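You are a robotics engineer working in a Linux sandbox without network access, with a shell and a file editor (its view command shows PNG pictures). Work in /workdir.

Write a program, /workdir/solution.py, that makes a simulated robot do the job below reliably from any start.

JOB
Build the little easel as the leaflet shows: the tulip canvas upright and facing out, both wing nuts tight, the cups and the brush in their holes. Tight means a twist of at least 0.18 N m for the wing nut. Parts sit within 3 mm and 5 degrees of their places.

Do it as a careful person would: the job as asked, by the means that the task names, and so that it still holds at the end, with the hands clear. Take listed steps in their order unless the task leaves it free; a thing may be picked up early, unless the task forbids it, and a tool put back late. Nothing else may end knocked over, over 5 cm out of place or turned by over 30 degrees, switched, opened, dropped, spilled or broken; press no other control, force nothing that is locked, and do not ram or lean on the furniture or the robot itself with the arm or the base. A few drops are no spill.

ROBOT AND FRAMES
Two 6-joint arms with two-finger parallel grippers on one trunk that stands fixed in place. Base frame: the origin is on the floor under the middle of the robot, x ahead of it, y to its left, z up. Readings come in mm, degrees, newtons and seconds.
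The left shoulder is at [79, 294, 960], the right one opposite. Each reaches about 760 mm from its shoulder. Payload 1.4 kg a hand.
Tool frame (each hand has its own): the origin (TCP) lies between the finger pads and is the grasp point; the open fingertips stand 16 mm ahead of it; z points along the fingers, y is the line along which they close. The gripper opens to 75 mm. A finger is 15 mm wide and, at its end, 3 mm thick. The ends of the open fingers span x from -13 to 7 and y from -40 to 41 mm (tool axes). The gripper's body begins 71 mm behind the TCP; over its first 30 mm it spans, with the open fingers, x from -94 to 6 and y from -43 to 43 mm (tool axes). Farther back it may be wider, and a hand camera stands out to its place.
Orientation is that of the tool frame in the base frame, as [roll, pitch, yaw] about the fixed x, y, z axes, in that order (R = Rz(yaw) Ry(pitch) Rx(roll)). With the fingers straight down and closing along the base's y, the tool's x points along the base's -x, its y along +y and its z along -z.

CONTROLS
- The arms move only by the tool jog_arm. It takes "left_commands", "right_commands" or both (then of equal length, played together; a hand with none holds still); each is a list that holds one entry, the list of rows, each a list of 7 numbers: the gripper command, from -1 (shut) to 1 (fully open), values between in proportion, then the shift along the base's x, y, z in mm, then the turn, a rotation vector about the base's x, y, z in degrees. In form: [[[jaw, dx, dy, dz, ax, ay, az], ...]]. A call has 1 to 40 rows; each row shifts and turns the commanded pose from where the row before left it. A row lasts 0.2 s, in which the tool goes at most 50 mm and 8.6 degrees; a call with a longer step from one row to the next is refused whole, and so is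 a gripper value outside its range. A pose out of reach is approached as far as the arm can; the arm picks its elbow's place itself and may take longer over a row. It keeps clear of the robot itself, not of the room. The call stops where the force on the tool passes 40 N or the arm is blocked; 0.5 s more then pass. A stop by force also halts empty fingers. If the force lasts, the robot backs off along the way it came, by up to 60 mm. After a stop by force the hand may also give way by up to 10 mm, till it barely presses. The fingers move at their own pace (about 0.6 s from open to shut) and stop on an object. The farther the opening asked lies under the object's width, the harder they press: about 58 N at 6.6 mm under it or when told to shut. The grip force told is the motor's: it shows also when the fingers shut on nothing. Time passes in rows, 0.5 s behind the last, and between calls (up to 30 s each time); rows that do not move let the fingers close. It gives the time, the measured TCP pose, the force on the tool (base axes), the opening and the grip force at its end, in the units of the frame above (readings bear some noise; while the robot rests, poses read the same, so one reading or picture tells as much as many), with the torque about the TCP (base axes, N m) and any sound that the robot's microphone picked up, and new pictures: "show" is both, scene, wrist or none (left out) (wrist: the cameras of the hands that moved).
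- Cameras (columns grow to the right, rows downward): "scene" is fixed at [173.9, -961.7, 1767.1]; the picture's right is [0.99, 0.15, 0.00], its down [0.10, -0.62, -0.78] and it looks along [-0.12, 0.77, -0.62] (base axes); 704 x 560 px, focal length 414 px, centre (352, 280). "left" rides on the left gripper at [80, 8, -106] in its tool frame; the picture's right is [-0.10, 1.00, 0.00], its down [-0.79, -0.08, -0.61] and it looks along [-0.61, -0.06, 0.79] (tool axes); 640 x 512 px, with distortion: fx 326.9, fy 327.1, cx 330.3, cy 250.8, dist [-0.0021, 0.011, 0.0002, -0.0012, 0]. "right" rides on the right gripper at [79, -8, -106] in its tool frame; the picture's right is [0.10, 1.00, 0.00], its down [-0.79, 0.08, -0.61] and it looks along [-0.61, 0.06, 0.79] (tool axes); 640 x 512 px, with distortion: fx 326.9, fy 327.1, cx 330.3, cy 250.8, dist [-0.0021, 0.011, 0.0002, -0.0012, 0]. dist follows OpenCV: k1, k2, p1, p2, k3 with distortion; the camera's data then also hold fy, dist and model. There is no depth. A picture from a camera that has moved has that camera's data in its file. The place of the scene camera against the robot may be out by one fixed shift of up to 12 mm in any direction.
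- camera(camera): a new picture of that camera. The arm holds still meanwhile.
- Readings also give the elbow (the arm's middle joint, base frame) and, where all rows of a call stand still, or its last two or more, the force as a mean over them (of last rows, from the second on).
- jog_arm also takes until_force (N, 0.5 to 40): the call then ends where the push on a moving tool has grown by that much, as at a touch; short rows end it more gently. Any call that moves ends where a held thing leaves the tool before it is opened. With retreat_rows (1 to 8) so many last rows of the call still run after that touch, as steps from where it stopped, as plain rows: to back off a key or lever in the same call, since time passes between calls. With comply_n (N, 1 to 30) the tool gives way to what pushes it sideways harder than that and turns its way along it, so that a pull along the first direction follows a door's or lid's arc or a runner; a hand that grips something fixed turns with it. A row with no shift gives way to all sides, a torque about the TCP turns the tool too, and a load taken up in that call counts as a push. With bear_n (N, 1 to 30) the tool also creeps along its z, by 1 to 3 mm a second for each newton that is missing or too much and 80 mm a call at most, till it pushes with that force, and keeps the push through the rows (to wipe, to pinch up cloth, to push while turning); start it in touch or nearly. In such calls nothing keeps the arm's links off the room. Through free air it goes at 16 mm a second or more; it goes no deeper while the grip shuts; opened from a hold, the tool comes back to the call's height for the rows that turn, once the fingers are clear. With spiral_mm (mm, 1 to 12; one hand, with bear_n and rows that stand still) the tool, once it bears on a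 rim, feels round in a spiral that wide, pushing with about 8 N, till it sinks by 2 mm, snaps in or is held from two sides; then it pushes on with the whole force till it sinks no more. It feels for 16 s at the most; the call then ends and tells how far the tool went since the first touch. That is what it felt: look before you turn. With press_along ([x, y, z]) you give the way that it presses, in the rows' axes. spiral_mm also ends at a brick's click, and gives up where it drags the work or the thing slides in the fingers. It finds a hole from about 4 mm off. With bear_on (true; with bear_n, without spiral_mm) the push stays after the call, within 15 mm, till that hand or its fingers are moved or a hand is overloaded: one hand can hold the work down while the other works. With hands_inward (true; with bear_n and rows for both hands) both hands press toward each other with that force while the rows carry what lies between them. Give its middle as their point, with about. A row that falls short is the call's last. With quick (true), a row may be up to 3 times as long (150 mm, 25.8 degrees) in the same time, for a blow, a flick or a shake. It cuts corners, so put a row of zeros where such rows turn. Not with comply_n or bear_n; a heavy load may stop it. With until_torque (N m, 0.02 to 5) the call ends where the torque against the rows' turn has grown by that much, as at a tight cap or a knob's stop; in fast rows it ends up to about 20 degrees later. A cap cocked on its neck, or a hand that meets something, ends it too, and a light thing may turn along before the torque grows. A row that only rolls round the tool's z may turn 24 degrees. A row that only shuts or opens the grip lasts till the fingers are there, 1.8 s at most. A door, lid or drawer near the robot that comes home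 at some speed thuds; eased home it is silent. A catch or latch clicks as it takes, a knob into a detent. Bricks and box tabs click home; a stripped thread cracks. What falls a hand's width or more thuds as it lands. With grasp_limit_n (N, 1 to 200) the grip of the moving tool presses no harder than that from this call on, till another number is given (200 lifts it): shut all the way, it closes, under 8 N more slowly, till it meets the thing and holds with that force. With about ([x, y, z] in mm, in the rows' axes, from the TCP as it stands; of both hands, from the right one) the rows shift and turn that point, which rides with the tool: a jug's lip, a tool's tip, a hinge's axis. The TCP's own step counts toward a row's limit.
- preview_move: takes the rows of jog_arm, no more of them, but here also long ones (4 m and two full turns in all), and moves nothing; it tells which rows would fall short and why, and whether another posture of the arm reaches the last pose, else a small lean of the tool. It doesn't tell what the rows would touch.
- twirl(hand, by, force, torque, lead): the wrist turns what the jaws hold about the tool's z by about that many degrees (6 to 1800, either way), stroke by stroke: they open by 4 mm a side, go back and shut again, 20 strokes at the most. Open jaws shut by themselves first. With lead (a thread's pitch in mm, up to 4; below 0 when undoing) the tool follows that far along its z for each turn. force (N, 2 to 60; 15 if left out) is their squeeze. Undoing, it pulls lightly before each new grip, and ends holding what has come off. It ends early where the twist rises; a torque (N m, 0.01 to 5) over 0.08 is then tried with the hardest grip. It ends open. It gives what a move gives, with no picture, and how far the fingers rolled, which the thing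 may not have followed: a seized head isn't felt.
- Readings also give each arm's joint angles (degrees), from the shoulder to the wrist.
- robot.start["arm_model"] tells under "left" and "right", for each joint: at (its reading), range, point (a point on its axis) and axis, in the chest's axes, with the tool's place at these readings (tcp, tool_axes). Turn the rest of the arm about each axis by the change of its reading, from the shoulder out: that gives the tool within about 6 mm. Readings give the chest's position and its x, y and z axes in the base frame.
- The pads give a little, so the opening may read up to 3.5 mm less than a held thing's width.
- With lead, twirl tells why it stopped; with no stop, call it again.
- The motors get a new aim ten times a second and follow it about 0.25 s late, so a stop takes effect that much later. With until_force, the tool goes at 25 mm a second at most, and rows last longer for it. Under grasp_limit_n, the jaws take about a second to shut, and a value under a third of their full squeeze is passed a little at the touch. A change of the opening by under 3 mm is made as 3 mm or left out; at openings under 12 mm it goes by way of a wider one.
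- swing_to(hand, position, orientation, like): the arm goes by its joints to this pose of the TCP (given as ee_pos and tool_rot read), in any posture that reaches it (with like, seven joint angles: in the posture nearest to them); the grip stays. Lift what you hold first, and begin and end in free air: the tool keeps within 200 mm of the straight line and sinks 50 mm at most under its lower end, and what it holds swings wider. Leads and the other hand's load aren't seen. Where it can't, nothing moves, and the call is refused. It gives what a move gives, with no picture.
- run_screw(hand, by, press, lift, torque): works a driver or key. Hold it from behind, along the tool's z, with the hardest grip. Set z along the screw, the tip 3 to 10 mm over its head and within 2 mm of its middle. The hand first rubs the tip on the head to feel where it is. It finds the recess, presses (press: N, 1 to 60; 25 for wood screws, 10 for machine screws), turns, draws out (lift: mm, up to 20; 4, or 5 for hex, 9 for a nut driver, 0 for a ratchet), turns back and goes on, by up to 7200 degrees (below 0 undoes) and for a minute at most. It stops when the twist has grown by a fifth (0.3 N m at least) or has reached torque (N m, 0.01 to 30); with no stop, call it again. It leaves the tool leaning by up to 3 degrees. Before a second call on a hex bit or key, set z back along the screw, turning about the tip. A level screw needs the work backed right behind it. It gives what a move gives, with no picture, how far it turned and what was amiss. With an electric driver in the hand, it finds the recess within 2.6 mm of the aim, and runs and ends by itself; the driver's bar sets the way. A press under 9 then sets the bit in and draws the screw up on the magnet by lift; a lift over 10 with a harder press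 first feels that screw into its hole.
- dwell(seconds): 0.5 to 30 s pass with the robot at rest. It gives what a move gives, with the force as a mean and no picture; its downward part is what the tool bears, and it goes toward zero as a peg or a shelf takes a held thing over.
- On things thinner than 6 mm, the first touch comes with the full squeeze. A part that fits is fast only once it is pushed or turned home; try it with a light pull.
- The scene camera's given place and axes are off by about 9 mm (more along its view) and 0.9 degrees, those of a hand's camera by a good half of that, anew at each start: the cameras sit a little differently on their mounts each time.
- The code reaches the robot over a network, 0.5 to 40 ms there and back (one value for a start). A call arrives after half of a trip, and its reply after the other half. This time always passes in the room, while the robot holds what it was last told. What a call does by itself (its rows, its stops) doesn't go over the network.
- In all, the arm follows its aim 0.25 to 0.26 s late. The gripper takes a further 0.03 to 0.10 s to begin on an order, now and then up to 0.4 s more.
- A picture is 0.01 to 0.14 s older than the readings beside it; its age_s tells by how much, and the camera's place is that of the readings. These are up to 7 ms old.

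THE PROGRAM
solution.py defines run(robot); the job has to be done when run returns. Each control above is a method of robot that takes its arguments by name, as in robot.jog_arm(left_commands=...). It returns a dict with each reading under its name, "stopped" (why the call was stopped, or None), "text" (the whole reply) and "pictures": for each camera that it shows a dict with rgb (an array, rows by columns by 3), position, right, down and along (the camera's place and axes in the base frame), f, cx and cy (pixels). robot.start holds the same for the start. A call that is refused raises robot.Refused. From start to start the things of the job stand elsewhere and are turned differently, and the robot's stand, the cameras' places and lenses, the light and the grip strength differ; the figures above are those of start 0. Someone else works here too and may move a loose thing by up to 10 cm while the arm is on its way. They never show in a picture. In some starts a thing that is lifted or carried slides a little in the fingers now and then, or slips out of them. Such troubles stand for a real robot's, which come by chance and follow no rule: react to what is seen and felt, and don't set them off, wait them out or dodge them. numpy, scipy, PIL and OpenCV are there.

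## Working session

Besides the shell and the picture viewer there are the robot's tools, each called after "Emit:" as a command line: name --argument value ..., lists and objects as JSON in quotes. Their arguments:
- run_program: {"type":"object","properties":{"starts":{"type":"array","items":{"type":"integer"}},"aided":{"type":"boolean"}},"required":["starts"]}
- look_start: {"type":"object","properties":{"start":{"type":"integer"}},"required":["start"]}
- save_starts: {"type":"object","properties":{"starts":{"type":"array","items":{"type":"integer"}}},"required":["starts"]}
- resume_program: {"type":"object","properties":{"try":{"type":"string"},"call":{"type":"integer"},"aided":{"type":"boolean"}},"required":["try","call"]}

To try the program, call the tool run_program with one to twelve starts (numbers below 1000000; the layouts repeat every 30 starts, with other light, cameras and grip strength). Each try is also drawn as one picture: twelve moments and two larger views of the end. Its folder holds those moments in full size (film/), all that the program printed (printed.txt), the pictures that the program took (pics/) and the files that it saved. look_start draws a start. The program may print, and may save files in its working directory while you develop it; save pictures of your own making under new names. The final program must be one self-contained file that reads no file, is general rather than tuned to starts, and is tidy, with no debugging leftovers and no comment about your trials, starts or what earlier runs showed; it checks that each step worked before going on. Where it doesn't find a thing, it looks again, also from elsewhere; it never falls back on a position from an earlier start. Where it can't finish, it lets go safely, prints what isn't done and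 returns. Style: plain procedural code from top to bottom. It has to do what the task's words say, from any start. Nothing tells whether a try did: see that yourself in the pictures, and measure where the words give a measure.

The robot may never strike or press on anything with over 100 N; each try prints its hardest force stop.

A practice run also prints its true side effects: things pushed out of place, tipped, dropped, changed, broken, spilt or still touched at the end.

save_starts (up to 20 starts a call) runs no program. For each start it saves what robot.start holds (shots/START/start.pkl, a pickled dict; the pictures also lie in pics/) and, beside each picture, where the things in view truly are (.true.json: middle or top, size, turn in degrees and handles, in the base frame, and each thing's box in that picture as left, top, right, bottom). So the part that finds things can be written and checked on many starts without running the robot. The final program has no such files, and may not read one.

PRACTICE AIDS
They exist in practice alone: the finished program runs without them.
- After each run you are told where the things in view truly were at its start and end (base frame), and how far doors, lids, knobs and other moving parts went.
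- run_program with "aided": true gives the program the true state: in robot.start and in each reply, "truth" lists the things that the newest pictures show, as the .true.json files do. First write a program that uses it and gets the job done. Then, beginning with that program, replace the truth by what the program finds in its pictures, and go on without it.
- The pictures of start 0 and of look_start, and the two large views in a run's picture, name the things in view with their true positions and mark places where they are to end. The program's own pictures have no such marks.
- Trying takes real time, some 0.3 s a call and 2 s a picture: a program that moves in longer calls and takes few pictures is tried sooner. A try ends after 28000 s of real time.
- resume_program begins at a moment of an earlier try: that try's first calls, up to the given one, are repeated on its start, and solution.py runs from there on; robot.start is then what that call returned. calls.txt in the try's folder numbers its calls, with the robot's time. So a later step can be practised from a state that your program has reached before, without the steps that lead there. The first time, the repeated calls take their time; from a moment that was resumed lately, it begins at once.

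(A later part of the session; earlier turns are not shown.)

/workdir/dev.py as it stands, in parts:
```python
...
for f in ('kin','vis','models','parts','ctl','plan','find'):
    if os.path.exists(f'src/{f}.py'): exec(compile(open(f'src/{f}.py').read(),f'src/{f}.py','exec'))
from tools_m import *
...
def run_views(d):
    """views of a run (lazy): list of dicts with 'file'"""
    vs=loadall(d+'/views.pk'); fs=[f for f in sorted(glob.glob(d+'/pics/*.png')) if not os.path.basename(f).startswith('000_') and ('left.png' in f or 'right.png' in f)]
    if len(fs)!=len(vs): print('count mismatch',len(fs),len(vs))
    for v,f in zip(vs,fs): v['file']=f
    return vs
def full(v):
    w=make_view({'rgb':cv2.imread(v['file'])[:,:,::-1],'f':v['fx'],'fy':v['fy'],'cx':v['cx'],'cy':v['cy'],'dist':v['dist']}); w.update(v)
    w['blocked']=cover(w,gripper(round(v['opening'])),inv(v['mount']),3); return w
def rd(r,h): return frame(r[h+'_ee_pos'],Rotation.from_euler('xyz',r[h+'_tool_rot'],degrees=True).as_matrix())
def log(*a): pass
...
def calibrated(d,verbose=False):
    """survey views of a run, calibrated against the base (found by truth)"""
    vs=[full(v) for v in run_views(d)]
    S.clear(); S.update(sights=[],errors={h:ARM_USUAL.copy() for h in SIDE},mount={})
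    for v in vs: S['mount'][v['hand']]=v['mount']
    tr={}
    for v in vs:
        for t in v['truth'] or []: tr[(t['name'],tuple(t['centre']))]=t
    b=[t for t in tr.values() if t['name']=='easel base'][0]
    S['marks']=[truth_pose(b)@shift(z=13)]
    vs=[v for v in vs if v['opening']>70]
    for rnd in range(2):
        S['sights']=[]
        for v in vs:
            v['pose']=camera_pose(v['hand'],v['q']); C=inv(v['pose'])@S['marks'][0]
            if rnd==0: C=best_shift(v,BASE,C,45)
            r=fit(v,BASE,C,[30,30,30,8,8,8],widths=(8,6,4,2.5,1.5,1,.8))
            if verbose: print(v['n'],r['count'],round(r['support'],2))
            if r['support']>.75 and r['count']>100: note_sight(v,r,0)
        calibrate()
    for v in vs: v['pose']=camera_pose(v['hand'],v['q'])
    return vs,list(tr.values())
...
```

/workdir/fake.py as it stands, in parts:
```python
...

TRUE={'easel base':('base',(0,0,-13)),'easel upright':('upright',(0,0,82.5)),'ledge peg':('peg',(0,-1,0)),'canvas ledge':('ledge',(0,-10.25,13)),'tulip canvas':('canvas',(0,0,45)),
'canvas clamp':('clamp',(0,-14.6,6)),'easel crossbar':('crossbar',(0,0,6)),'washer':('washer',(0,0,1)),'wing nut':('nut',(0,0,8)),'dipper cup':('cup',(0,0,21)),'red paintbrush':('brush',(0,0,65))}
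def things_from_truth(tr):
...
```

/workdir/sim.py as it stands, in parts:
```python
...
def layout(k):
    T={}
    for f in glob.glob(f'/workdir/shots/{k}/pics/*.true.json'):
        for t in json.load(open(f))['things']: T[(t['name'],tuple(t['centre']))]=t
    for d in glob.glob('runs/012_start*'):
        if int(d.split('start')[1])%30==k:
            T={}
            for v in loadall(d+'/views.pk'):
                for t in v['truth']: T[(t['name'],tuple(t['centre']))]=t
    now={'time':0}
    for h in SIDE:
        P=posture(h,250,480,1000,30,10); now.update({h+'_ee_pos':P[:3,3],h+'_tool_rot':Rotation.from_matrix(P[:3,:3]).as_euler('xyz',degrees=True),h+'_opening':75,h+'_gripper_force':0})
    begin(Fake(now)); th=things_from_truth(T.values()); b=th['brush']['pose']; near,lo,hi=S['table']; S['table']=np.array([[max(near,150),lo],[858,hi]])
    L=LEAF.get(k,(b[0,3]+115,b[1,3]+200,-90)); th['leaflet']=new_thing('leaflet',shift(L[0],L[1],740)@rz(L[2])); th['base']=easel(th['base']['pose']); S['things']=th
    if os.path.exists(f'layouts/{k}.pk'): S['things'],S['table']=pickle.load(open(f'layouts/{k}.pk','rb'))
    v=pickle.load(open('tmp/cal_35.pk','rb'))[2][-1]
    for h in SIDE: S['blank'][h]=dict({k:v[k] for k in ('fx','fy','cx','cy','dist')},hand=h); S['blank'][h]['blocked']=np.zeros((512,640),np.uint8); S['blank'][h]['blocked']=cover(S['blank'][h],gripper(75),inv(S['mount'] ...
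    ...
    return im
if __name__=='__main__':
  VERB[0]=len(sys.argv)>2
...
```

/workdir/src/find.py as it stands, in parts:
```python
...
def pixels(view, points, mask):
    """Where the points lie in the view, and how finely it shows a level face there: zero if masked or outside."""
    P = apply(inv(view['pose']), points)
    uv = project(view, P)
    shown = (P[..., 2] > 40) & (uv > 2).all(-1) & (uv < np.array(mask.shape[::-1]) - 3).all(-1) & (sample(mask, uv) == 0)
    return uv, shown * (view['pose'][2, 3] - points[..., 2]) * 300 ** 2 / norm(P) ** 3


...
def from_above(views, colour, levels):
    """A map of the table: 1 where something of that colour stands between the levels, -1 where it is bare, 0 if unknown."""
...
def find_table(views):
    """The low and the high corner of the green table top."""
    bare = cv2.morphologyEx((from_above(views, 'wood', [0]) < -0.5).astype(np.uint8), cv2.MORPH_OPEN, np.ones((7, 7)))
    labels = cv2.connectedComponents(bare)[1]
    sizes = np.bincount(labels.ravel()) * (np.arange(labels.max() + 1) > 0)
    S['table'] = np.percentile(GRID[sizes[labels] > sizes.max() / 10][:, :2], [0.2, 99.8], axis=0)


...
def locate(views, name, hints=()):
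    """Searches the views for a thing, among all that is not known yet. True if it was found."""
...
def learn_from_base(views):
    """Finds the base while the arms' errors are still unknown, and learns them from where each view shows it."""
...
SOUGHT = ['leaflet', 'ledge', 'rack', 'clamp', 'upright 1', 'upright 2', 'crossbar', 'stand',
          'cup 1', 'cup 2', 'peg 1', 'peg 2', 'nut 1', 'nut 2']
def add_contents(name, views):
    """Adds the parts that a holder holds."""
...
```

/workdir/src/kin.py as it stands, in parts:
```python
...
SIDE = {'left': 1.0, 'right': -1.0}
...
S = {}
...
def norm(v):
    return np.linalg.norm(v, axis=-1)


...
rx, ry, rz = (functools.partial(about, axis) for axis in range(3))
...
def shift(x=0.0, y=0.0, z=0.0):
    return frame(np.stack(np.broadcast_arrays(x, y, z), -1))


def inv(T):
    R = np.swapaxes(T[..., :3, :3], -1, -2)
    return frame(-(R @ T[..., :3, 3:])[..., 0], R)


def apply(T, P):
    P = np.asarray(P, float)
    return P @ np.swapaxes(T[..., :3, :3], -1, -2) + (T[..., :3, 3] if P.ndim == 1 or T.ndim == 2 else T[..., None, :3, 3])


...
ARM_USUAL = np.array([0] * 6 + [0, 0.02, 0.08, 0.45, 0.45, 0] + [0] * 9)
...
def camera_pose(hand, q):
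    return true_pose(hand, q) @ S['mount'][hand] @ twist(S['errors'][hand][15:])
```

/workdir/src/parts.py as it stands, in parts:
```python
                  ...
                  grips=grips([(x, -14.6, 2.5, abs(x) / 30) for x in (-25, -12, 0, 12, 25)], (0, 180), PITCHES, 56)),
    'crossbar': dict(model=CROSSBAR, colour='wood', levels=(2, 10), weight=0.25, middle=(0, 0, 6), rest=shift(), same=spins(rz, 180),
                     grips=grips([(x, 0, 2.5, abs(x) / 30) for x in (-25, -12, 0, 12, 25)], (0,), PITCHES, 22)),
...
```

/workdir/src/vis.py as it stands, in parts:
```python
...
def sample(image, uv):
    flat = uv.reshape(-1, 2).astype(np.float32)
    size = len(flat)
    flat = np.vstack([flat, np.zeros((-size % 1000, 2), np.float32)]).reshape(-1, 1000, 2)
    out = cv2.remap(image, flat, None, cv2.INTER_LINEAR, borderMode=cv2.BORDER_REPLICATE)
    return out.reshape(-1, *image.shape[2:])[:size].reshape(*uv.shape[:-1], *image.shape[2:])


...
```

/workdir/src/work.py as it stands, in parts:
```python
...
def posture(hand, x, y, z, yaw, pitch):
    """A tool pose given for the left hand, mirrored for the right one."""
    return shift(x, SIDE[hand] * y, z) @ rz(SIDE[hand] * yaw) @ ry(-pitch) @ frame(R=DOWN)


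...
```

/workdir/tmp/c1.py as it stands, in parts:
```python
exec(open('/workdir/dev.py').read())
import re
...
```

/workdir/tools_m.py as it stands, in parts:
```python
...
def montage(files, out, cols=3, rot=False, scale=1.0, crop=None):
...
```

```bash
cd /workdir && cat src/vis.py src/models.py
```

```text
def solid(points):
    """A convex body: its corners and its bounding planes."""
    points = np.asarray(points, float)
    hull = ConvexHull(points)
    return {'corners': points[hull.vertices], 'planes': np.unique(hull.equations.round(4), axis=0)}


def outline(corners, closed=True):
    corners = np.asarray(corners, float)
    count = len(corners) if closed else len(corners) - 1
    return {'lines': [(corners[i], corners[(i + 1) % len(corners)]) for i in range(count)]}


def window(x0, x1, y0, y1, z):
    return outline([(x0, y0, z), (x1, y0, z), (x1, y1, z), (x0, y1, z)])


def block(x0, x1, y0, y1, z0, z1):
    posts = [(np.array([x, y, z0], float), np.array([x, y, z1], float)) for x in (x0, x1) for y in (y0, y1)]
    return {'solids': [solid([p for post in posts for p in post])],
            'lines': window(x0, x1, y0, y1, z0)['lines'] + window(x0, x1, y0, y1, z1)['lines'] + posts}


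def prism(corners, offset):
    """A flat convex outline pulled out by offset."""
    near, far = np.asarray(corners, float), np.asarray(corners, float) + offset
    return {'solids': [solid(np.vstack([near, far]))], 'lines': outline(near)['lines'] + outline(far)['lines']}


def circle(centre, axis, radius, count):
    u = unit(np.cross(axis, [0.6, 0.8, 0] if abs(axis[2]) > 0.5 else [0, 0, 1]))
    v = np.cross(unit(axis), u)
    a = np.arange(count)[:, None] * 2 * np.pi / count
    return np.asarray(centre, float) + radius * (np.cos(a) * u + np.sin(a) * v), np.cos(a) * v - np.sin(a) * u


def ring(centre, radius, axis=(0, 0, 1)):
    return {'rings': [(centre, axis, radius)]}


def rod(a, b, radius, ends=(0, 1)):
    a, b = np.asarray(a, float), np.asarray(b, float)
    axis = unit(b - a)
    return {'solids': [solid(np.vstack([circle(c, axis, radius, 14)[0] for c in (a, b)]))],
            'rings': [((a, b)[i], axis, radius) for i in ends], 'rods': [(a, b, radius)]}


def shape(step, *pieces):
    """Joins pieces into a model and samples its edges every step mm."""
    model = {key: [x for piece in pieces for x in piece.get(key, [])] for key in ('solids', 'lines', 'rings', 'rods')}
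    points, tangents, ids = [], [], []
    for a, b in model['lines']:
        length = np.linalg.norm(b - a)
        margin = min(1.5, 0.3 * length)
        t = np.linspace(margin, length - margin, int(np.clip(length / step, 4, 30)))[:, None]
        points.append(a + t * unit(b - a))
        tangents.append(unit(b - a) + 0 * t)
    for centre, axis, radius in model['rings']:
        p, t = circle(centre, axis, radius, int(np.clip(6.3 * radius / step, 16, 48)))
        points.append(p)
        tangents.append(t)
    model['ids'] = np.concatenate([np.full(len(p), i) for i, p in enumerate(points)])
    model.update(points=np.vstack(points), tangents=np.vstack(tangents), step=step)
    return model


def joined(*members):
    """One model made of (model, pose) pairs."""
    return {'points': np.vstack([apply(T, model['points']) for model, T in members]),
            'tangents': np.vstack([model['tangents'] @ T[:3, :3].T for model, T in members]),
            'ids': np.concatenate([model['ids'] + 100 * k for k, (model, T) in enumerate(members)]), 'step': 2,
            'solids': [solid(apply(T, body['corners'])) for model, T in members for body in model['solids']],
            'rods': [(apply(T, a), apply(T, b), radius) for model, T in members for a, b, radius in model['rods']]}


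def hidden(points, eye, solids, margin):
    """Which points a solid (grown by margin) hides from the eye; all in the solids' frame."""
    out = np.zeros(len(points), bool)
    for body in solids:
        n, d = body['planes'][:, :3], body['planes'][:, 3] - margin
        start = eye @ n.T + d
        rate = (points - eye) @ n.T
        rate[np.abs(rate) < 1e-9] = 1e-9
        t = -start / rate
        enter = np.where(rate < 0, t, 0).max(1)
        leave = np.where(rate > 0, t, 1).min(1)
        out |= np.maximum(enter, 0) < np.minimum(leave, 1)
    return out


def project(view, P):
    x, y = P[..., 0] / np.maximum(P[..., 2], 1), P[..., 1] / np.maximum(P[..., 2], 1)
    k1, k2, p1, p2, k3 = view['dist']
    r2 = np.minimum(x * x + y * y, 3)
    g = 1 + r2 * (k1 + r2 * (k2 + r2 * k3))
    return np.stack([view['cx'] + view['fx'] * (x * g + 2 * p1 * x * y + p2 * (r2 + 2 * x * x)),
                     view['cy'] + view['fy'] * (y * g + 2 * p2 * x * y + p1 * (r2 + 2 * y * y))], -1)


def sample(image, uv):
    flat = uv.reshape(-1, 2).astype(np.float32)
    size = len(flat)
    flat = np.vstack([flat, np.zeros((-size % 1000, 2), np.float32)]).reshape(-1, 1000, 2)
    out = cv2.remap(image, flat, None, cv2.INTER_LINEAR, borderMode=cv2.BORDER_REPLICATE)
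    return out.reshape(-1, *image.shape[2:])[:size].reshape(*uv.shape[:-1], *image.shape[2:])


def make_view(picture):
    rgb = np.asarray(picture['rgb'], np.float32)
    smooth = cv2.GaussianBlur(rgb, (0, 0), 0.7)
    light = (smooth / 255) ** GAMMA
    level = cv2.GaussianBlur(light.mean(2), (0, 0), 2.5)[..., None] + 0.16 ** GAMMA
    gx = cv2.Scharr(light, -1, 1, 0) / 32 / level / GAMMA
    gy = cv2.Scharr(light, -1, 0, 1) / 32 / level / GAMMA
    return {'rgb': smooth, 'gx': gx, 'gy': gy, 'fx': picture['f'], 'fy': picture.get('fy', picture['f']),
            'cx': picture['cx'], 'cy': picture['cy'], 'dist': picture.get('dist', np.zeros(5)),
            'blocked': np.zeros(rgb.shape[:2], np.uint8)}


def contour(view, model, C, others=()):
    """The model's visible edge points and tangents (model frame) for its pose C in the camera's frame."""
    eye = inv(C)[:3, 3]
    points, tangents, ids = [model['points']], [model['tangents']], [model['ids']]
    for k, (a, b, radius) in enumerate(model['rods']):
        axis, length = unit(b - a), np.linalg.norm(b - a)
        away = (eye - a) - axis * ((eye - a) @ axis)
        c = min(radius / (np.linalg.norm(away) + 1e-9), 1)
        t = np.linspace(1, length - 1, int(np.clip(length / model['step'], 5, 30)))[:, None]
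        for sign in (-1, 1):
            points.append(a + t * axis + radius * (c * unit(away) + sign * np.sqrt(1 - c * c) * np.cross(axis, unit(away))))
            tangents.append(axis + 0 * t)
            ids.append(np.full(len(t), 1000 + 2 * k + (sign > 0)))
    points, tangents, ids = np.vstack(points), np.vstack(tangents), np.concatenate(ids)
    P = apply(C, points)
    uv = project(view, P)
    height, width = view['blocked'].shape
    keep = (P[:, 2] > 20) & (uv > 4).all(1) & (uv < [width - 5, height - 5]).all(1)
    keep &= np.linalg.norm(np.cross(tangents, unit(points - eye)), axis=1) > 0.2
    keep[keep] = ~hidden(points[keep], eye, model['solids'], -0.15)
    for other, D in others:
        back = inv(D)
        keep[keep] = ~hidden(apply(back, P[keep]), back[:3, 3], other['solids'], other.get('margin', -0.15))
    keep[keep] = view['blocked'][uv[keep, 1].astype(int), uv[keep, 0].astype(int)] == 0
    return points[keep], tangents[keep], ids[keep]


def image_edges(view, C, points, tangents):
    uv = project(view, apply(C, points))
    along = unit(project(view, apply(C, points + 0.2 * tangents)) - uv)
    return uv, np.stack([-along[:, 1], along[:, 0]], 1)


def strength(view, uv, normal):
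    gx, gy = sample(view['gx'], uv), sample(view['gy'], uv)
    nx, ny = normal[..., :1], normal[..., 1:]
    across = np.sqrt(((gx * nx + gy * ny) ** 2).mean(-1))
    along = np.sqrt(((gy * nx - gx * ny) ** 2).mean(-1))
    return across, along


def find_edges(view, uv, normal, reach):
    """For each point the offsets (px) and weights of the picture's edges along its normal."""
    s = np.arange(-reach - 1, reach + 1.01, 1.0)
    across, along = strength(view, uv[:, None] + s[:, None] * normal[:, None], normal[:, None])
    a, b, c = across[:, :-2], across[:, 1:-1], across[:, 2:]
    peak = (b > a) & (b >= c) & (b > 1.5 * along[:, 1:-1])
    offsets = s[1:-1] + np.clip(0.5 * (a - c) / np.minimum(a - 2 * b + c, -1e-9), -0.5, 0.5)
    return offsets, peak * np.clip((b - 0.012) / 0.07, 0, 1)


def slope(view, C, points, normal):
    """How the points' offsets along their normals change with a shift (mm) and turn (deg) in the model's frame."""
    P = apply(C, points)
    gx, gy = view['fx'] * normal[:, 0] / P[:, 2], view['fy'] * normal[:, 1] / P[:, 2]
    g = np.stack([gx, gy, -(gx * P[:, 0] + gy * P[:, 1]) / P[:, 2]], 1) @ C[:3, :3]
    return np.hstack([g, np.radians(np.cross(points, g))])


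def best_shift(view, model, C, reach, others=()):
    """Moves the model across the picture by up to reach px to where its edges find most support."""
    points, tangents, _ = contour(view, model, C, others)
    if len(points) < 8:
        return C
    pick = slice(None, None, max(1, len(points) // 150))
    uv, normal = image_edges(view, C, points[pick], tangents[pick])
    s = np.arange(-reach, reach + 0.1, 1.5)
    shifts = np.stack(np.meshgrid(s, s), -1).reshape(-1, 2)
    across, along = strength(view, uv + shifts[:, None], normal)
    score = np.clip(across - along, 0, 0.1).mean(1) * (1 - 0.15 * (shifts ** 2).sum(1) / reach ** 2)
    du, dv = shifts[score.argmax()]
    middle = apply(C, points.mean(0))
    goal = middle + np.array([du / view['fx'], dv / view['fy'], 0]) * middle[2]
    axis = np.cross(unit(middle), unit(goal))
    return frame(R=rot(np.degrees(axis))) @ C


def fit(view, model, C, spread, others=(), widths=(4, 2.5, 1.5, 1, 0.8), prior=None):
    """Fits the model's pose in the camera's frame to the picture's edges; spread is the prior's (mm, deg)."""
    prior = C if prior is None else prior
    hold = np.diag(1 / np.square(spread)) if np.ndim(spread) == 1 else spread
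    result = {'C': C, 'support': 0.0, 'count': 0, 'info': np.zeros((6, 6))}
    for width in widths:
        points, tangents, ids = contour(view, model, C, others)
        if len(points) < 8:
            return result
        uv, normal = image_edges(view, C, points, tangents)
        offsets, weights = find_edges(view, uv, normal, int(2.5 * width + 1))
        J = slope(view, C, points, normal)
        away = untwist(inv(prior) @ C)
        x = np.zeros(6)
        for _ in range(4):
            w = weights * np.exp(-0.5 * ((offsets - (J @ x)[:, None]) / width) ** 2)
            total = w.sum(1)
            goal = (w * offsets).sum(1) / (total + 1e-9)
            trust = total / (total + 0.3)
            info = (J * trust[:, None]).T @ J / 2.0
            x = np.linalg.solve(info + hold, J.T @ (trust * goal) / 2.0 - hold @ away)
        C = C @ twist(x)
    near = (np.minimum(2 * weights, 1) * (np.abs(offsets - (J @ x)[:, None]) < 1.3)).max(1)
    return {'C': C, 'support': near.mean(), 'count': len(points), 'info': info,
            'ids': ids, 'miss': goal - J @ x, 'trust': trust, 'J': J, 'points': points}


def cover(view, model, C, grow=0, mask=None):
    """The picture's pixels that the model's bodies cover."""
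    mask = np.zeros(view['blocked'].shape, np.uint8) if mask is None else mask
    own = np.zeros_like(mask)
    for body in model['solids']:
        P = apply(C, body['corners'])
        if P[:, 2].min() > 5:
            uv = np.clip(project(view, P), -2000, 2500)
            cv2.fillConvexPoly(own, cv2.convexHull(np.round(uv * 4).astype(np.int32)), 1, shift=2)
    if grow:
        kernel = cv2.getStructuringElement(cv2.MORPH_ELLIPSE, (2 * abs(grow) + 1,) * 2)
        own = cv2.dilate(own, kernel) if grow > 0 else cv2.erode(own, kernel)
    return mask | own


def fit_views(items, C, spread, widths=(3, 2, 1.5, 1, 0.8)):
    """Fits one pose to several (view, model) pairs."""
    prior, hold = C, np.diag(1 / np.square(spread))
    for width in widths:
        results = [fit(view, model, C, spread, widths=(width,)) for view, model in items]
        info = sum(r['info'] for r in results)
        pull = sum((r['info'] + hold) @ untwist(inv(C) @ r['C']) for r in results)
        C = C @ twist(np.linalg.solve(info + hold, pull - hold @ untwist(inv(prior) @ C)))
    return C, np.mean([r['support'] for r in results])


def find_mount(hand, views):
    """Where the hand's camera truly sits, from the fingers' outline at several openings."""
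    C = inv(mount(hand))
    across, deep = np.arange(-11, 11.1, 1.0), np.arange(-21, 21.1, 1.5)
    shifts = np.stack(np.meshgrid(across, across, deep), -1).reshape(-1, 3)
    items = [(view, finger_edges(hand, view['opening'])) for view in views]
    score = 0
    for view, model in items:
        points, tangents = model['points'][::4], model['tangents'][::4]
        normal = image_edges(view, C, points, tangents)[1]
        a, b = strength(view, project(view, apply(C, points) + shifts[:, None]), normal)
        score = score + np.clip(a - b, 0, 0.15).mean(1)
    C, support = fit_views(items, frame(shifts[score.argmax()]) @ C, [3, 3, 3, 0.5, 0.5, 0.5])
    return inv(C), support


def mount(hand):
    """The hand camera's nominal pose in the tool frame."""
    s = SIDE[hand]
    along, right = unit([-0.6096, -0.0598 * s, 0.7905]), unit([-0.0977 * s, 0.9952, 0])
    right = unit(right - along * (right @ along))
    return frame([80, 8 * s, -106], np.array([right, np.cross(along, right), along]).T)


def finger_edges(hand, opening):
    """The fingers' outline as the hand's own camera sees it."""
    both = [[(5.4, 3.14, 14), (5.4, 7.55, -11), (5.6, 22.75, -48)], [(5.5, 0.3, 15.3), (6, 2.7, 15.3)],
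            [(1.5, 0, 15.3), (-5, 0, 16.15), (-13.7, 0, 7), (-19.9, 0.1, 0), (-30.1, 0.85, -11), (-39.9, 1.5, -22)]]
    one = [[(-39.9, 1.5, -22), (-51.4, 2.2, -35)], [(3.5, 24.93, -61.6), (-14.5, 24.8, -61.7)]]
    other = [[(3.55, 24.8, -54), (3.3, 24.95, -70)], [(5, -29, -62.85), (5, -8, -62.85)]]
    return shape(2.5, *[outline((np.array(line) + [0, opening / 2, 0]) * [1, s * SIDE[hand], 1], False)
                        for s, lines in ((-1, both + one), (1, both + other)) for line in lines])


@functools.lru_cache(200)
def gripper(opening):
    """The hand as convex bodies in the tool frame."""
    levels = [(16, -5, 3), (-11, -30, 7.6), (-35, -51.5, 17.5), (-48, -66, 23), (-62, -94, 25), (-76, -94, 25)]
    solids = []
    for s in (-1, 1):
        for pair in zip(levels, levels[1:]):
            solids.append(solid([(x, s * (opening / 2 + y), z) for z, back, thick in pair for x in (back, 5.6) for y in (0, thick)]))
    solids += block(-94, 6, -44, 44, -100, -62.5)['solids'] + block(-90, -12, -32, 32, -200, -100)['solids']
    return {'solids': solids}


@functools.lru_cache(200)
def bulky(opening, hand):
    """The hand with its camera and wrist, as it hides things from the other camera."""
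    y = 8 * SIDE[hand]
    extra = block(68, 108, y - 18, y + 18, -138, -92)['solids'] + block(-12, 70, y - 14, y + 14, -136, -108)['solids']
    return {'solids': gripper(opening)['solids'] + extra + block(-130, 0, -45, 45, -290, -135)['solids'], 'margin': 1.2}


POSTS = (-55.0, 55.0)
BASE = shape(4, block(-125, 125, -80, 80, -23, 0), *[window(x - 6.25, x + 6.25, 28.75, 41.25, 0) for x in POSTS],
             ring((-45, -50, 0), 17.5), ring((45, -50, 0), 17.5), ring((103, -48, 0), 5.55))
UPRIGHT = shape(2, block(-5.7, 5.7, -5.8, 5.8, -18, 0), block(-7.7, 7.7, -23.7, 23.7, 0.2, 7.6), block(-7.8, 7.8, -7.8, 7.8, 0.2, 159.9),
                rod((0, 0, 160), (0, 0, 183), 2.7, ()), ring((0, -7.85, 22), 3.7, (0, 1, 0)), ring((0, 7.85, 22), 3.7, (0, 1, 0)))
PEG = shape(1.2, block(-6.8, 6.8, -21.9, 0, -6.8, 6.8), rod((0, 0, 0), (0, 20, 0), 2.8, (1,)))
LEDGE = shape(3, block(-94.9, 94.9, -12, 15.1, 0.3, 25.8), block(-94.9, 94.9, -35.6, -25.4, 0.3, 25.8),
              {'solids': block(-94.9, 94.9, -35, 15, 0.3, 13)['solids']}, window(-94.9, 94.9, -25.4, -12, 13),
              *[window(x - 8.55, x + 8.55, -8.55, 8.55, 25.8) for x in POSTS])
CLAMP = shape(3, block(-71.9, 71.9, -42.6, 13.5, 0.3, 11.8), *[window(x - 8.7, x + 8.7, -8.7, 8.7, 11.8) for x in POSTS])
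CROSSBAR = shape(3, block(-71.9, 71.9, -10.9, 10.9, 0.5, 11.8), *[ring((x, 0, 11.8), 3.64) for x in POSTS])
WING = np.array([(7, 2), (13, 5), (15, 13), (14, 15.7), (11, 16.5), (8, 14), (7, 10)])
NUT = shape(1, rod((0, 0, 0), (0, 0, 9.5), 6.9), ring((0, 0, 9.5), 3.14),
            *[prism([(s * x, -1.75, z) for x, z in WING], (0, 3.5, 0)) for s in (-1, 1)])
WASHER = shape(1, rod((0, 0, 0), (0, 0, 2), 10), ring((0, 0, 2), 3.4))
CUP = shape(2, rod((0, 0, 0), (0, 0, 42), 16.5), ring((0, 0, 42), 14.5))
BRUSH = shape(2, rod((0, 0, 0), (0, 0, 82), 4.8), {'solids': rod((0, 0, 82), (0, 0, 130), 4.5)['solids']})
CANVAS = shape(3, block(-75, 75, -6, 6, 0, 90))
STAND = shape(3, block(-50, 50, -21, -7, 0, 18), block(-50, 50, 7, 21, 0, 18), {'solids': block(-72, 72, -12, 12, 0, 5)['solids']})
RACK = shape(2, block(-22, 22, -20, 20, 0, 30), block(-22, 22, -120, -20, 0, 8), block(-18, 18, -60.3, -49.7, 8, 16),
             block(-18, 18, -105.3, -94.7, 8, 16), {'solids': block(-12, 12, -142, 42, 0, 6)['solids']})
```

```bash
cd /workdir && cat runs/036_start5/calls.txt | tail -3; python - <<'E'
from tools_m import *
d='runs/036_start10/pics/'
montage([d+f for f in ('000_scene.png','017_left.png','019_left.png','039_right.png','082_right.png','086_left.png')],'tmp/a.png',3)
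E
```

```text
38 46.1 s jog_arm
39 46.1 s camera
40 49.3 s jog_arm
```

View /workdir/tmp/a.png

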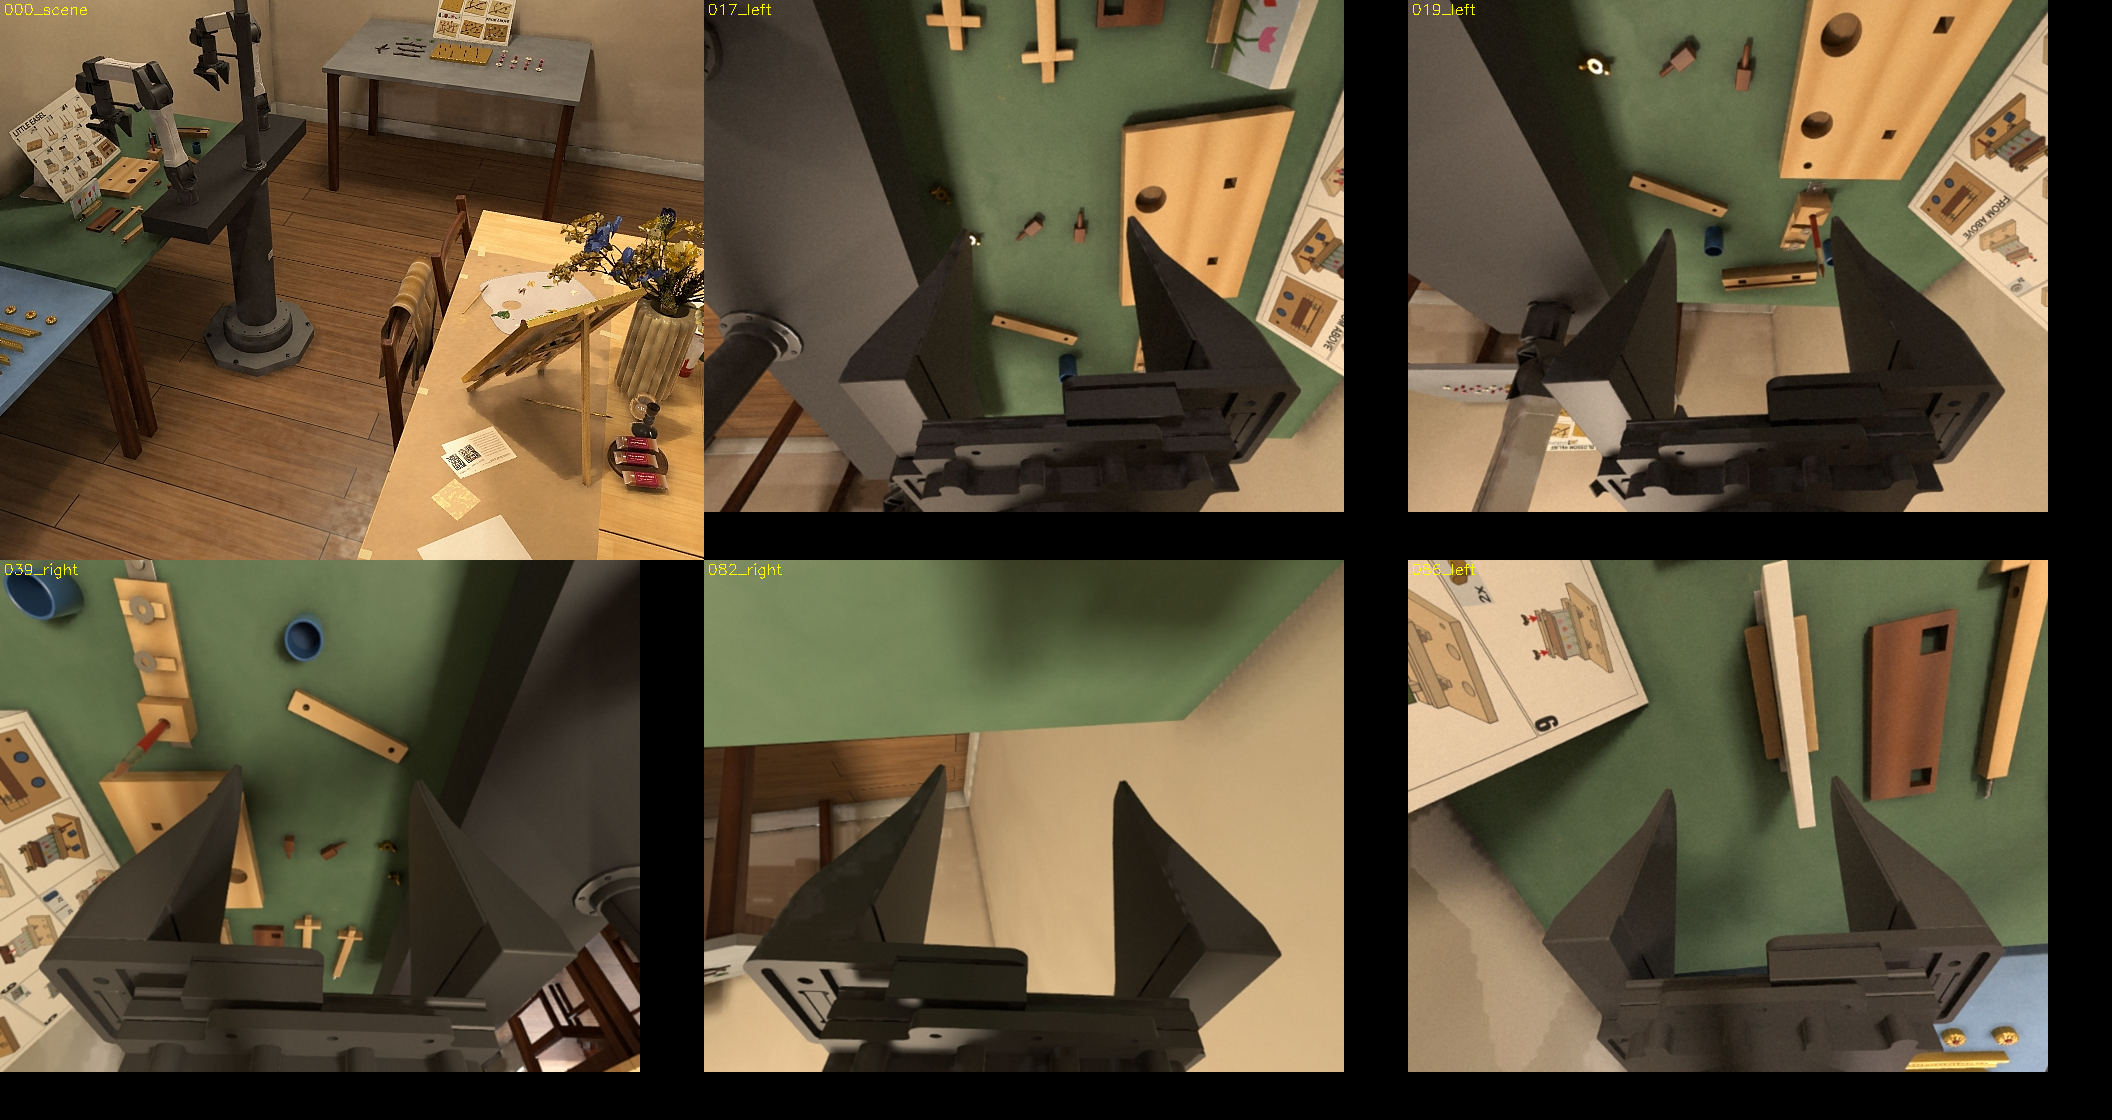

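```bash
cd /workdir && cat > tmp/g1.py <<'E'
# offline survey check: python tmp/g1.py DIR...
import sys,resource,time
exec(open('/workdir/dev.py').read())
for f in ('work','job'): exec(compile(open(f'src/{f}.py').read(),f'src/{f}.py','exec'))
LOG=[]
def log(*a): LOG.append(a)
def log_fit(*a): pass
TRUE={'easel base':('base',(0,0,-13)),'easel upright':('upright',(0,0,82.5)),'ledge peg':('peg',(0,-1,0)),'canvas ledge':('ledge',(0,-10.25,13)),'tulip canvas':('canvas',(0,0,45)),
'canvas clamp':('clamp',(0,-14.6,6)),'easel crossbar':('crossbar',(0,0,6)),'washer':('washer',(0,0,1)),'wing nut':('nut',(0,0,8)),'dipper cup':('cup',(0,0,21)),'red paintbrush':('brush',(0,0,65))}
def prepare(d,count=12):
    vs=run_views(d); S.clear()
    S.update(sights=[],marks=[],errors={h:ARM_USUAL.copy() for h in SIDE},mount={},things={},held=None,blank={},doubts=set(),failed=[],keep_off=[],table=np.array([[100,-820],[860,840]]),prepared=0,done=0,unchecked=None,upset=False)
    now={}
    for h in SIDE:
        P=posture(h,250,480,1000,30,10); now.update({h+'_ee_pos':P[:3,3],h+'_tool_rot':Rotation.from_matrix(P[:3,:3]).as_euler('xyz',degrees=True),h+'_opening':75})
    S['now']=now
    tr={}
    for v in vs:
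        for t in v['truth'] or []: tr[(t['name'],tuple(t['centre']))]=t
    use=[]
    for h in SIDE:
        own=[v for v in vs if v['hand']==h]; S['mount'][h]=own[3]['mount']; use+=own[3:9]
    rest=[v for v in vs if not any(v is u for u in use) and v['n']>use[-1]['n']]
    views=[full(v) for v in use]
    for v in views: v['pose']=camera_pose(v['hand'],v['q'])
    find_table(views); learn_from_base(views); find_table(views)
    return views,list(tr.values()),rest
def report(tr):
    b=[t for t in tr if t['name']=='easel base'][0]; Wt=shift(*b['centre'])@shift(z=13)@rz(b['yaw']); X=Wt@inv(S['things']['base']['pose']); out=[]
    for n,t in S['things'].items():
        c=[(k,v[1]) for k,v in TRUE.items() if v[0]==t['kind']]
        if c:
            p=apply(X@t['pose'],c[0][1]); own=[q for q in tr if q['name']==c[0][0]]
            e=min([norm(p-q['centre']) for q in own]+[999])
            if e>(4 if t['kind']!='washer' else 14): out.append('%s off %.0f'%(n,e))
    return out
if __name__=='__main__':
  for d in sys.argv[1:]:
    t0=time.time(); LOG.clear(); views,tr,rest=prepare(d)
    for name in SOUGHT:
        if locate(views,name): add_contents(name,views)
    print(d[5:],'missing',[n for n in SOUGHT if n not in S['things']],report(tr),S['table'].ravel(),'%.0fs %dMB'%(time.time()-t0,resource.getrusage(0).ru_maxrss/1000),flush=True)
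    print('    ',' '.join('%s%.2f/%.2f'%(a[1][:3],*a[2]) for a in LOG if a[0]=='locate' and len(a)>2))
E
export OMP_NUM_THREADS=1; python tmp/g1.py runs/036_start5 & python tmp/g1.py runs/036_start10; wait
```

```text
036_start5 missing ['upright 2'] [] [ 166. -422.  804.  764.] 47s 470MB
     lea0.86/0.61 led0.98/1.11 rac0.64/1.20 cla0.94/1.42 upr0.81/1.35 upr0.47/0.63 cro0.91/0.94 sta0.94/1.03 cup0.81/1.23 cup0.84/0.91 peg0.73/1.42 peg0.83/0.78 nut0.75/1.04 nut0.68/1.12
036_start10 missing ['nut 1', 'nut 2'] [] [ 172. -526.  810.  670.] 47s 469MB
     lea0.85/0.70 led0.79/1.12 rac0.69/1.20 cla0.96/1.51 upr0.77/1.56 upr0.68/1.52 cro0.86/1.17 sta0.91/1.02 cup0.83/1.29 cup0.80/1.36 peg0.77/1.39 peg0.75/1.17 nut0.45/0.63 nut0.45/0.63
```

```bash
cd /workdir && cat > tmp/g2.py <<'E'
import sys; args=sys.argv[1:]; __name__='x'
exec(open('/workdir/tmp/g1.py').read())
views,tr,rest=prepare(args[0])
ims=[]
for c,l in (('brass',(4,9)),('wood',(3,12))):
    m=from_above(views,c,l); ims.append(cv2.cvtColor(np.uint8(127+127*m)[::-1,::-1][130:,100:-100],cv2.COLOR_GRAY2BGR))
ims=[cv2.resize(i,None,fx=1.5,fy=1.5) for i in ims]
montage(ims,args[1],1)
for t in tr:
  if t['name']=='wing nut':
    b=[q for q in tr if q['name']=='easel base'][0]; X=S['things']['base']['pose']@inv(shift(*b['centre'])@shift(z=13)@rz(b['yaw'])); p=apply(X,t['centre']); print(p)
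    for v in views:
        uv,w=pixels(v,p+np.array([(0,0,1),(5,0,1),(-5,0,1),(0,0,-4),(0,35,-8),(0,-35,-8)]),v['blocked'])
        if w[0]>0: print(v['n'],w[0].round(1),sample(v['rgb'],uv).round().astype(int).tolist(),sample(v['tint'],uv)[[1,2,4]].round(2).tolist())
E
export OMP_NUM_THREADS=1; python tmp/g2.py runs/036_start5 tmp/b.png > tmp/o5 & python tmp/g2.py runs/036_start10 tmp/c.png; wait; python -c "
from tools_m import *
montage([cv2.imread('tmp/b.png'),cv2.imread('tmp/c.png')],'tmp/a.png',2)"
```

```text
[185.32  50.32 748.  ]
12 0.3 [[182, 155, 75], [116, 94, 37], [251, 207, 97], [65, 44, 8], [82, 87, 59], [82, 87, 60]] [[0.3100000023841858, -0.5299999713897705], [0.28999999165534973, -0.3700000047683716], [0.03999999910593033, -0.0]]
16 0.5 [[139, 126, 112], [78, 62, 33], [116, 95, 51], [250, 246, 236], [77, 82, 56], [80, 85, 59]] [[0.30000001192092896, -0.2199999988079071], [0.30000001192092896, -0.3100000023841858], [0.009999999776482582, 0.009999999776482582]]
20 0.6 [[56, 35, 12], [85, 67, 28], [137, 102, 36], [97, 79, 35], [79, 85, 58], [74, 78, 54]] [[0.3499999940395355, -0.5899999737739563], [0.4000000059604645, -0.6600000262260437], [0.019999999552965164, 0.019999999552965164]]
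33 0.3 [[53, 35, 9], [56, 42, 7], [55, 36, 9], [50, 38, 7], [68, 78, 50], [61, 69, 43]] [[0.3799999952316284, -1.0700000524520874], [0.5199999809265137, -0.75], [0.0, -0.009999999776482582]]
35 0.3 [[55, 38, 10], [44, 36, 4], [56, 36, 8], [42, 33, 4], [69, 78, 51], [60, 68, 43]] [[0.3199999928474426, -1.2400000095367432], [0.5199999809265137, -0.8600000143051147], [0.0, 0.0]]
39 0.5 [[104, 73, 24], [43, 38, 7], [85, 57, 16], [50, 39, 5], [69, 78, 50], [66, 74, 47]] [[0.25, -0.9700000286102295], [0.5, -0.7300000190734863], [0.009999999776482582, -0.009999999776482582]]
[160.69 118.09 748.  ]
14 0.4 [[26, 14, 1], [38, 24, 5], [45, 27, 5], [33, 18, 3], [37, 39, 22], [33, 36, 19]] [[0.49000000953674316, -0.9100000262260437], [0.5400000214576721, -0.9200000166893005], [0.03999999910593033, -0.1599999964237213]]
33 0.2 [[35, 21, 5], [51, 35, 12], [49, 32, 8], [18, 13, 1], [36, 39, 21], [34, 36, 19]] [[0.47999998927116394, -0.6200000047683716], [0.5299999713897705, -0.75], [0.05000000074505806, -0.17000000178813934]]
35 0.2 [[32, 20, 5], [50, 36, 10], [30, 19, 3], [20, 15, 1], [35, 38, 20], [33, 35, 17]] [[0.4399999976158142, -0.7599999904632568], [0.5099999904632568, -0.8299999833106995], [0.03999999910593033, -0.18000000715255737]]
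39 0.4 [[32, 22, 4], [28, 19, 1], [32, 22, 3], [9, 10, 0], [34, 36, 19], [33, 34, 17]] [[0.49000000953674316, -1.2100000381469727], [0.46000000834465027, -1.0199999809265137], [0.07000000029802322, -0.18000000715255737]]
```

View /workdir/tmp/a.png

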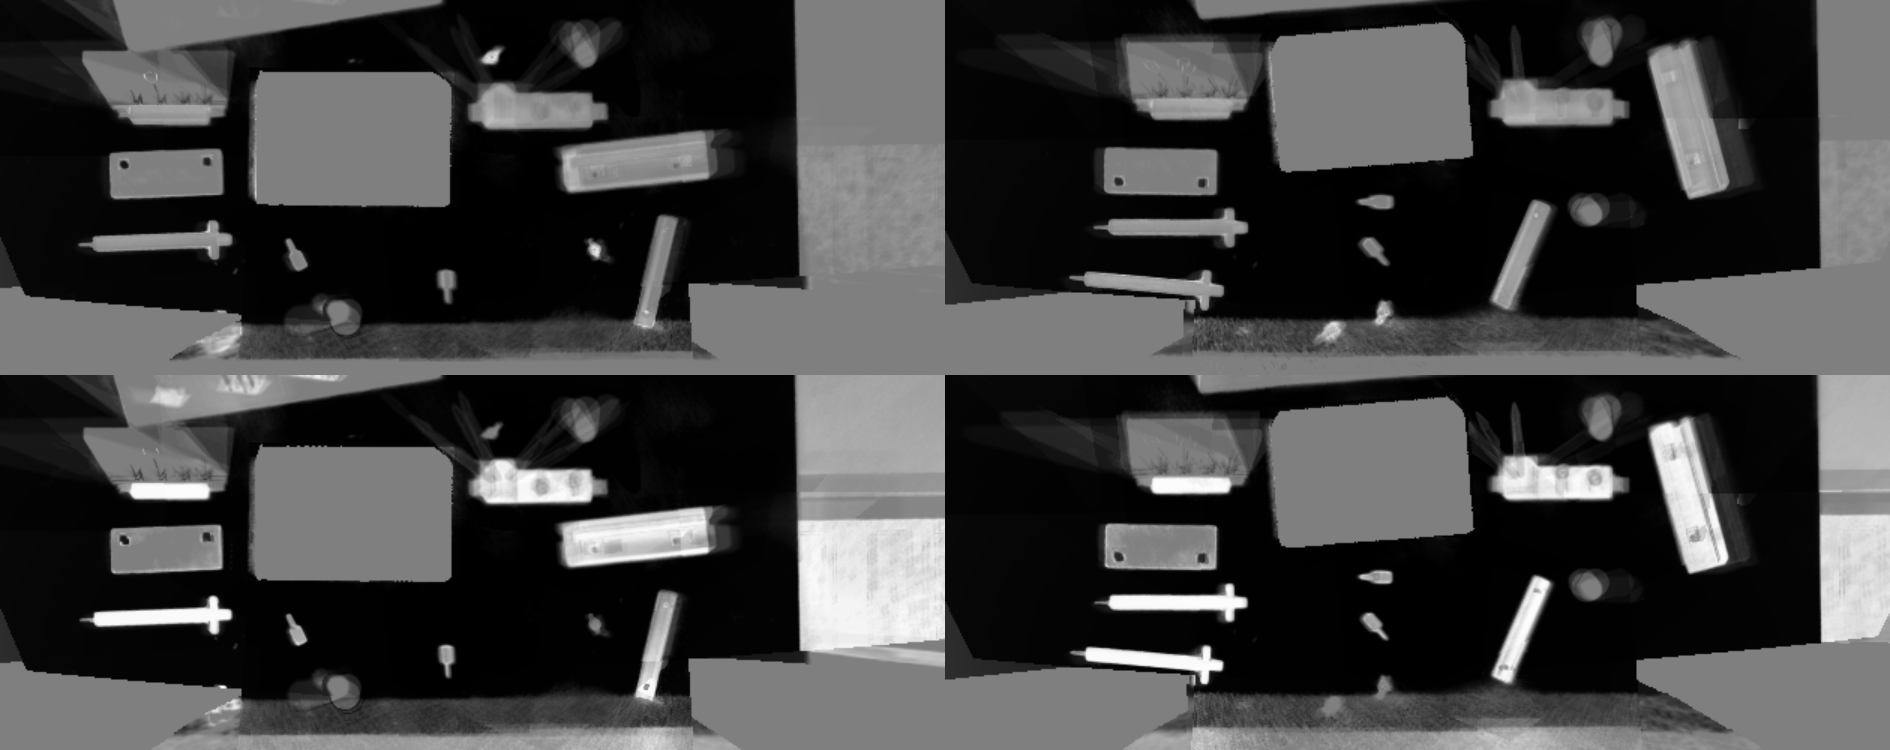

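```bash
cd /workdir && for s in 0 1 5 10 13; do stat -c '%y %n' runs/036_start$s/{solution.py,views.pk,log.txt,film.png} | cut -c12-19,36-; done
```

```text
01:32:21 runs/036_start0/solution.py
01:32:59 runs/036_start0/views.pk
01:39:01 runs/036_start0/log.txt
00:00:00 runs/036_start0/film.png
01:32:36 runs/036_start1/solution.py
01:40:30 runs/036_start1/views.pk
01:40:34 runs/036_start1/log.txt
00:00:00 runs/036_start1/film.png
01:32:04 runs/036_start5/solution.py
01:32:46 runs/036_start5/views.pk
01:33:12 runs/036_start5/log.txt
00:00:00 runs/036_start5/film.png
01:32:36 runs/036_start10/solution.py
01:41:05 runs/036_start10/views.pk
01:40:59 runs/036_start10/log.txt
00:00:00 runs/036_start10/film.png
01:32:04 runs/036_start13/solution.py
01:32:45 runs/036_start13/views.pk
01:38:25 runs/036_start13/log.txt
00:00:00 runs/036_start13/film.png
```

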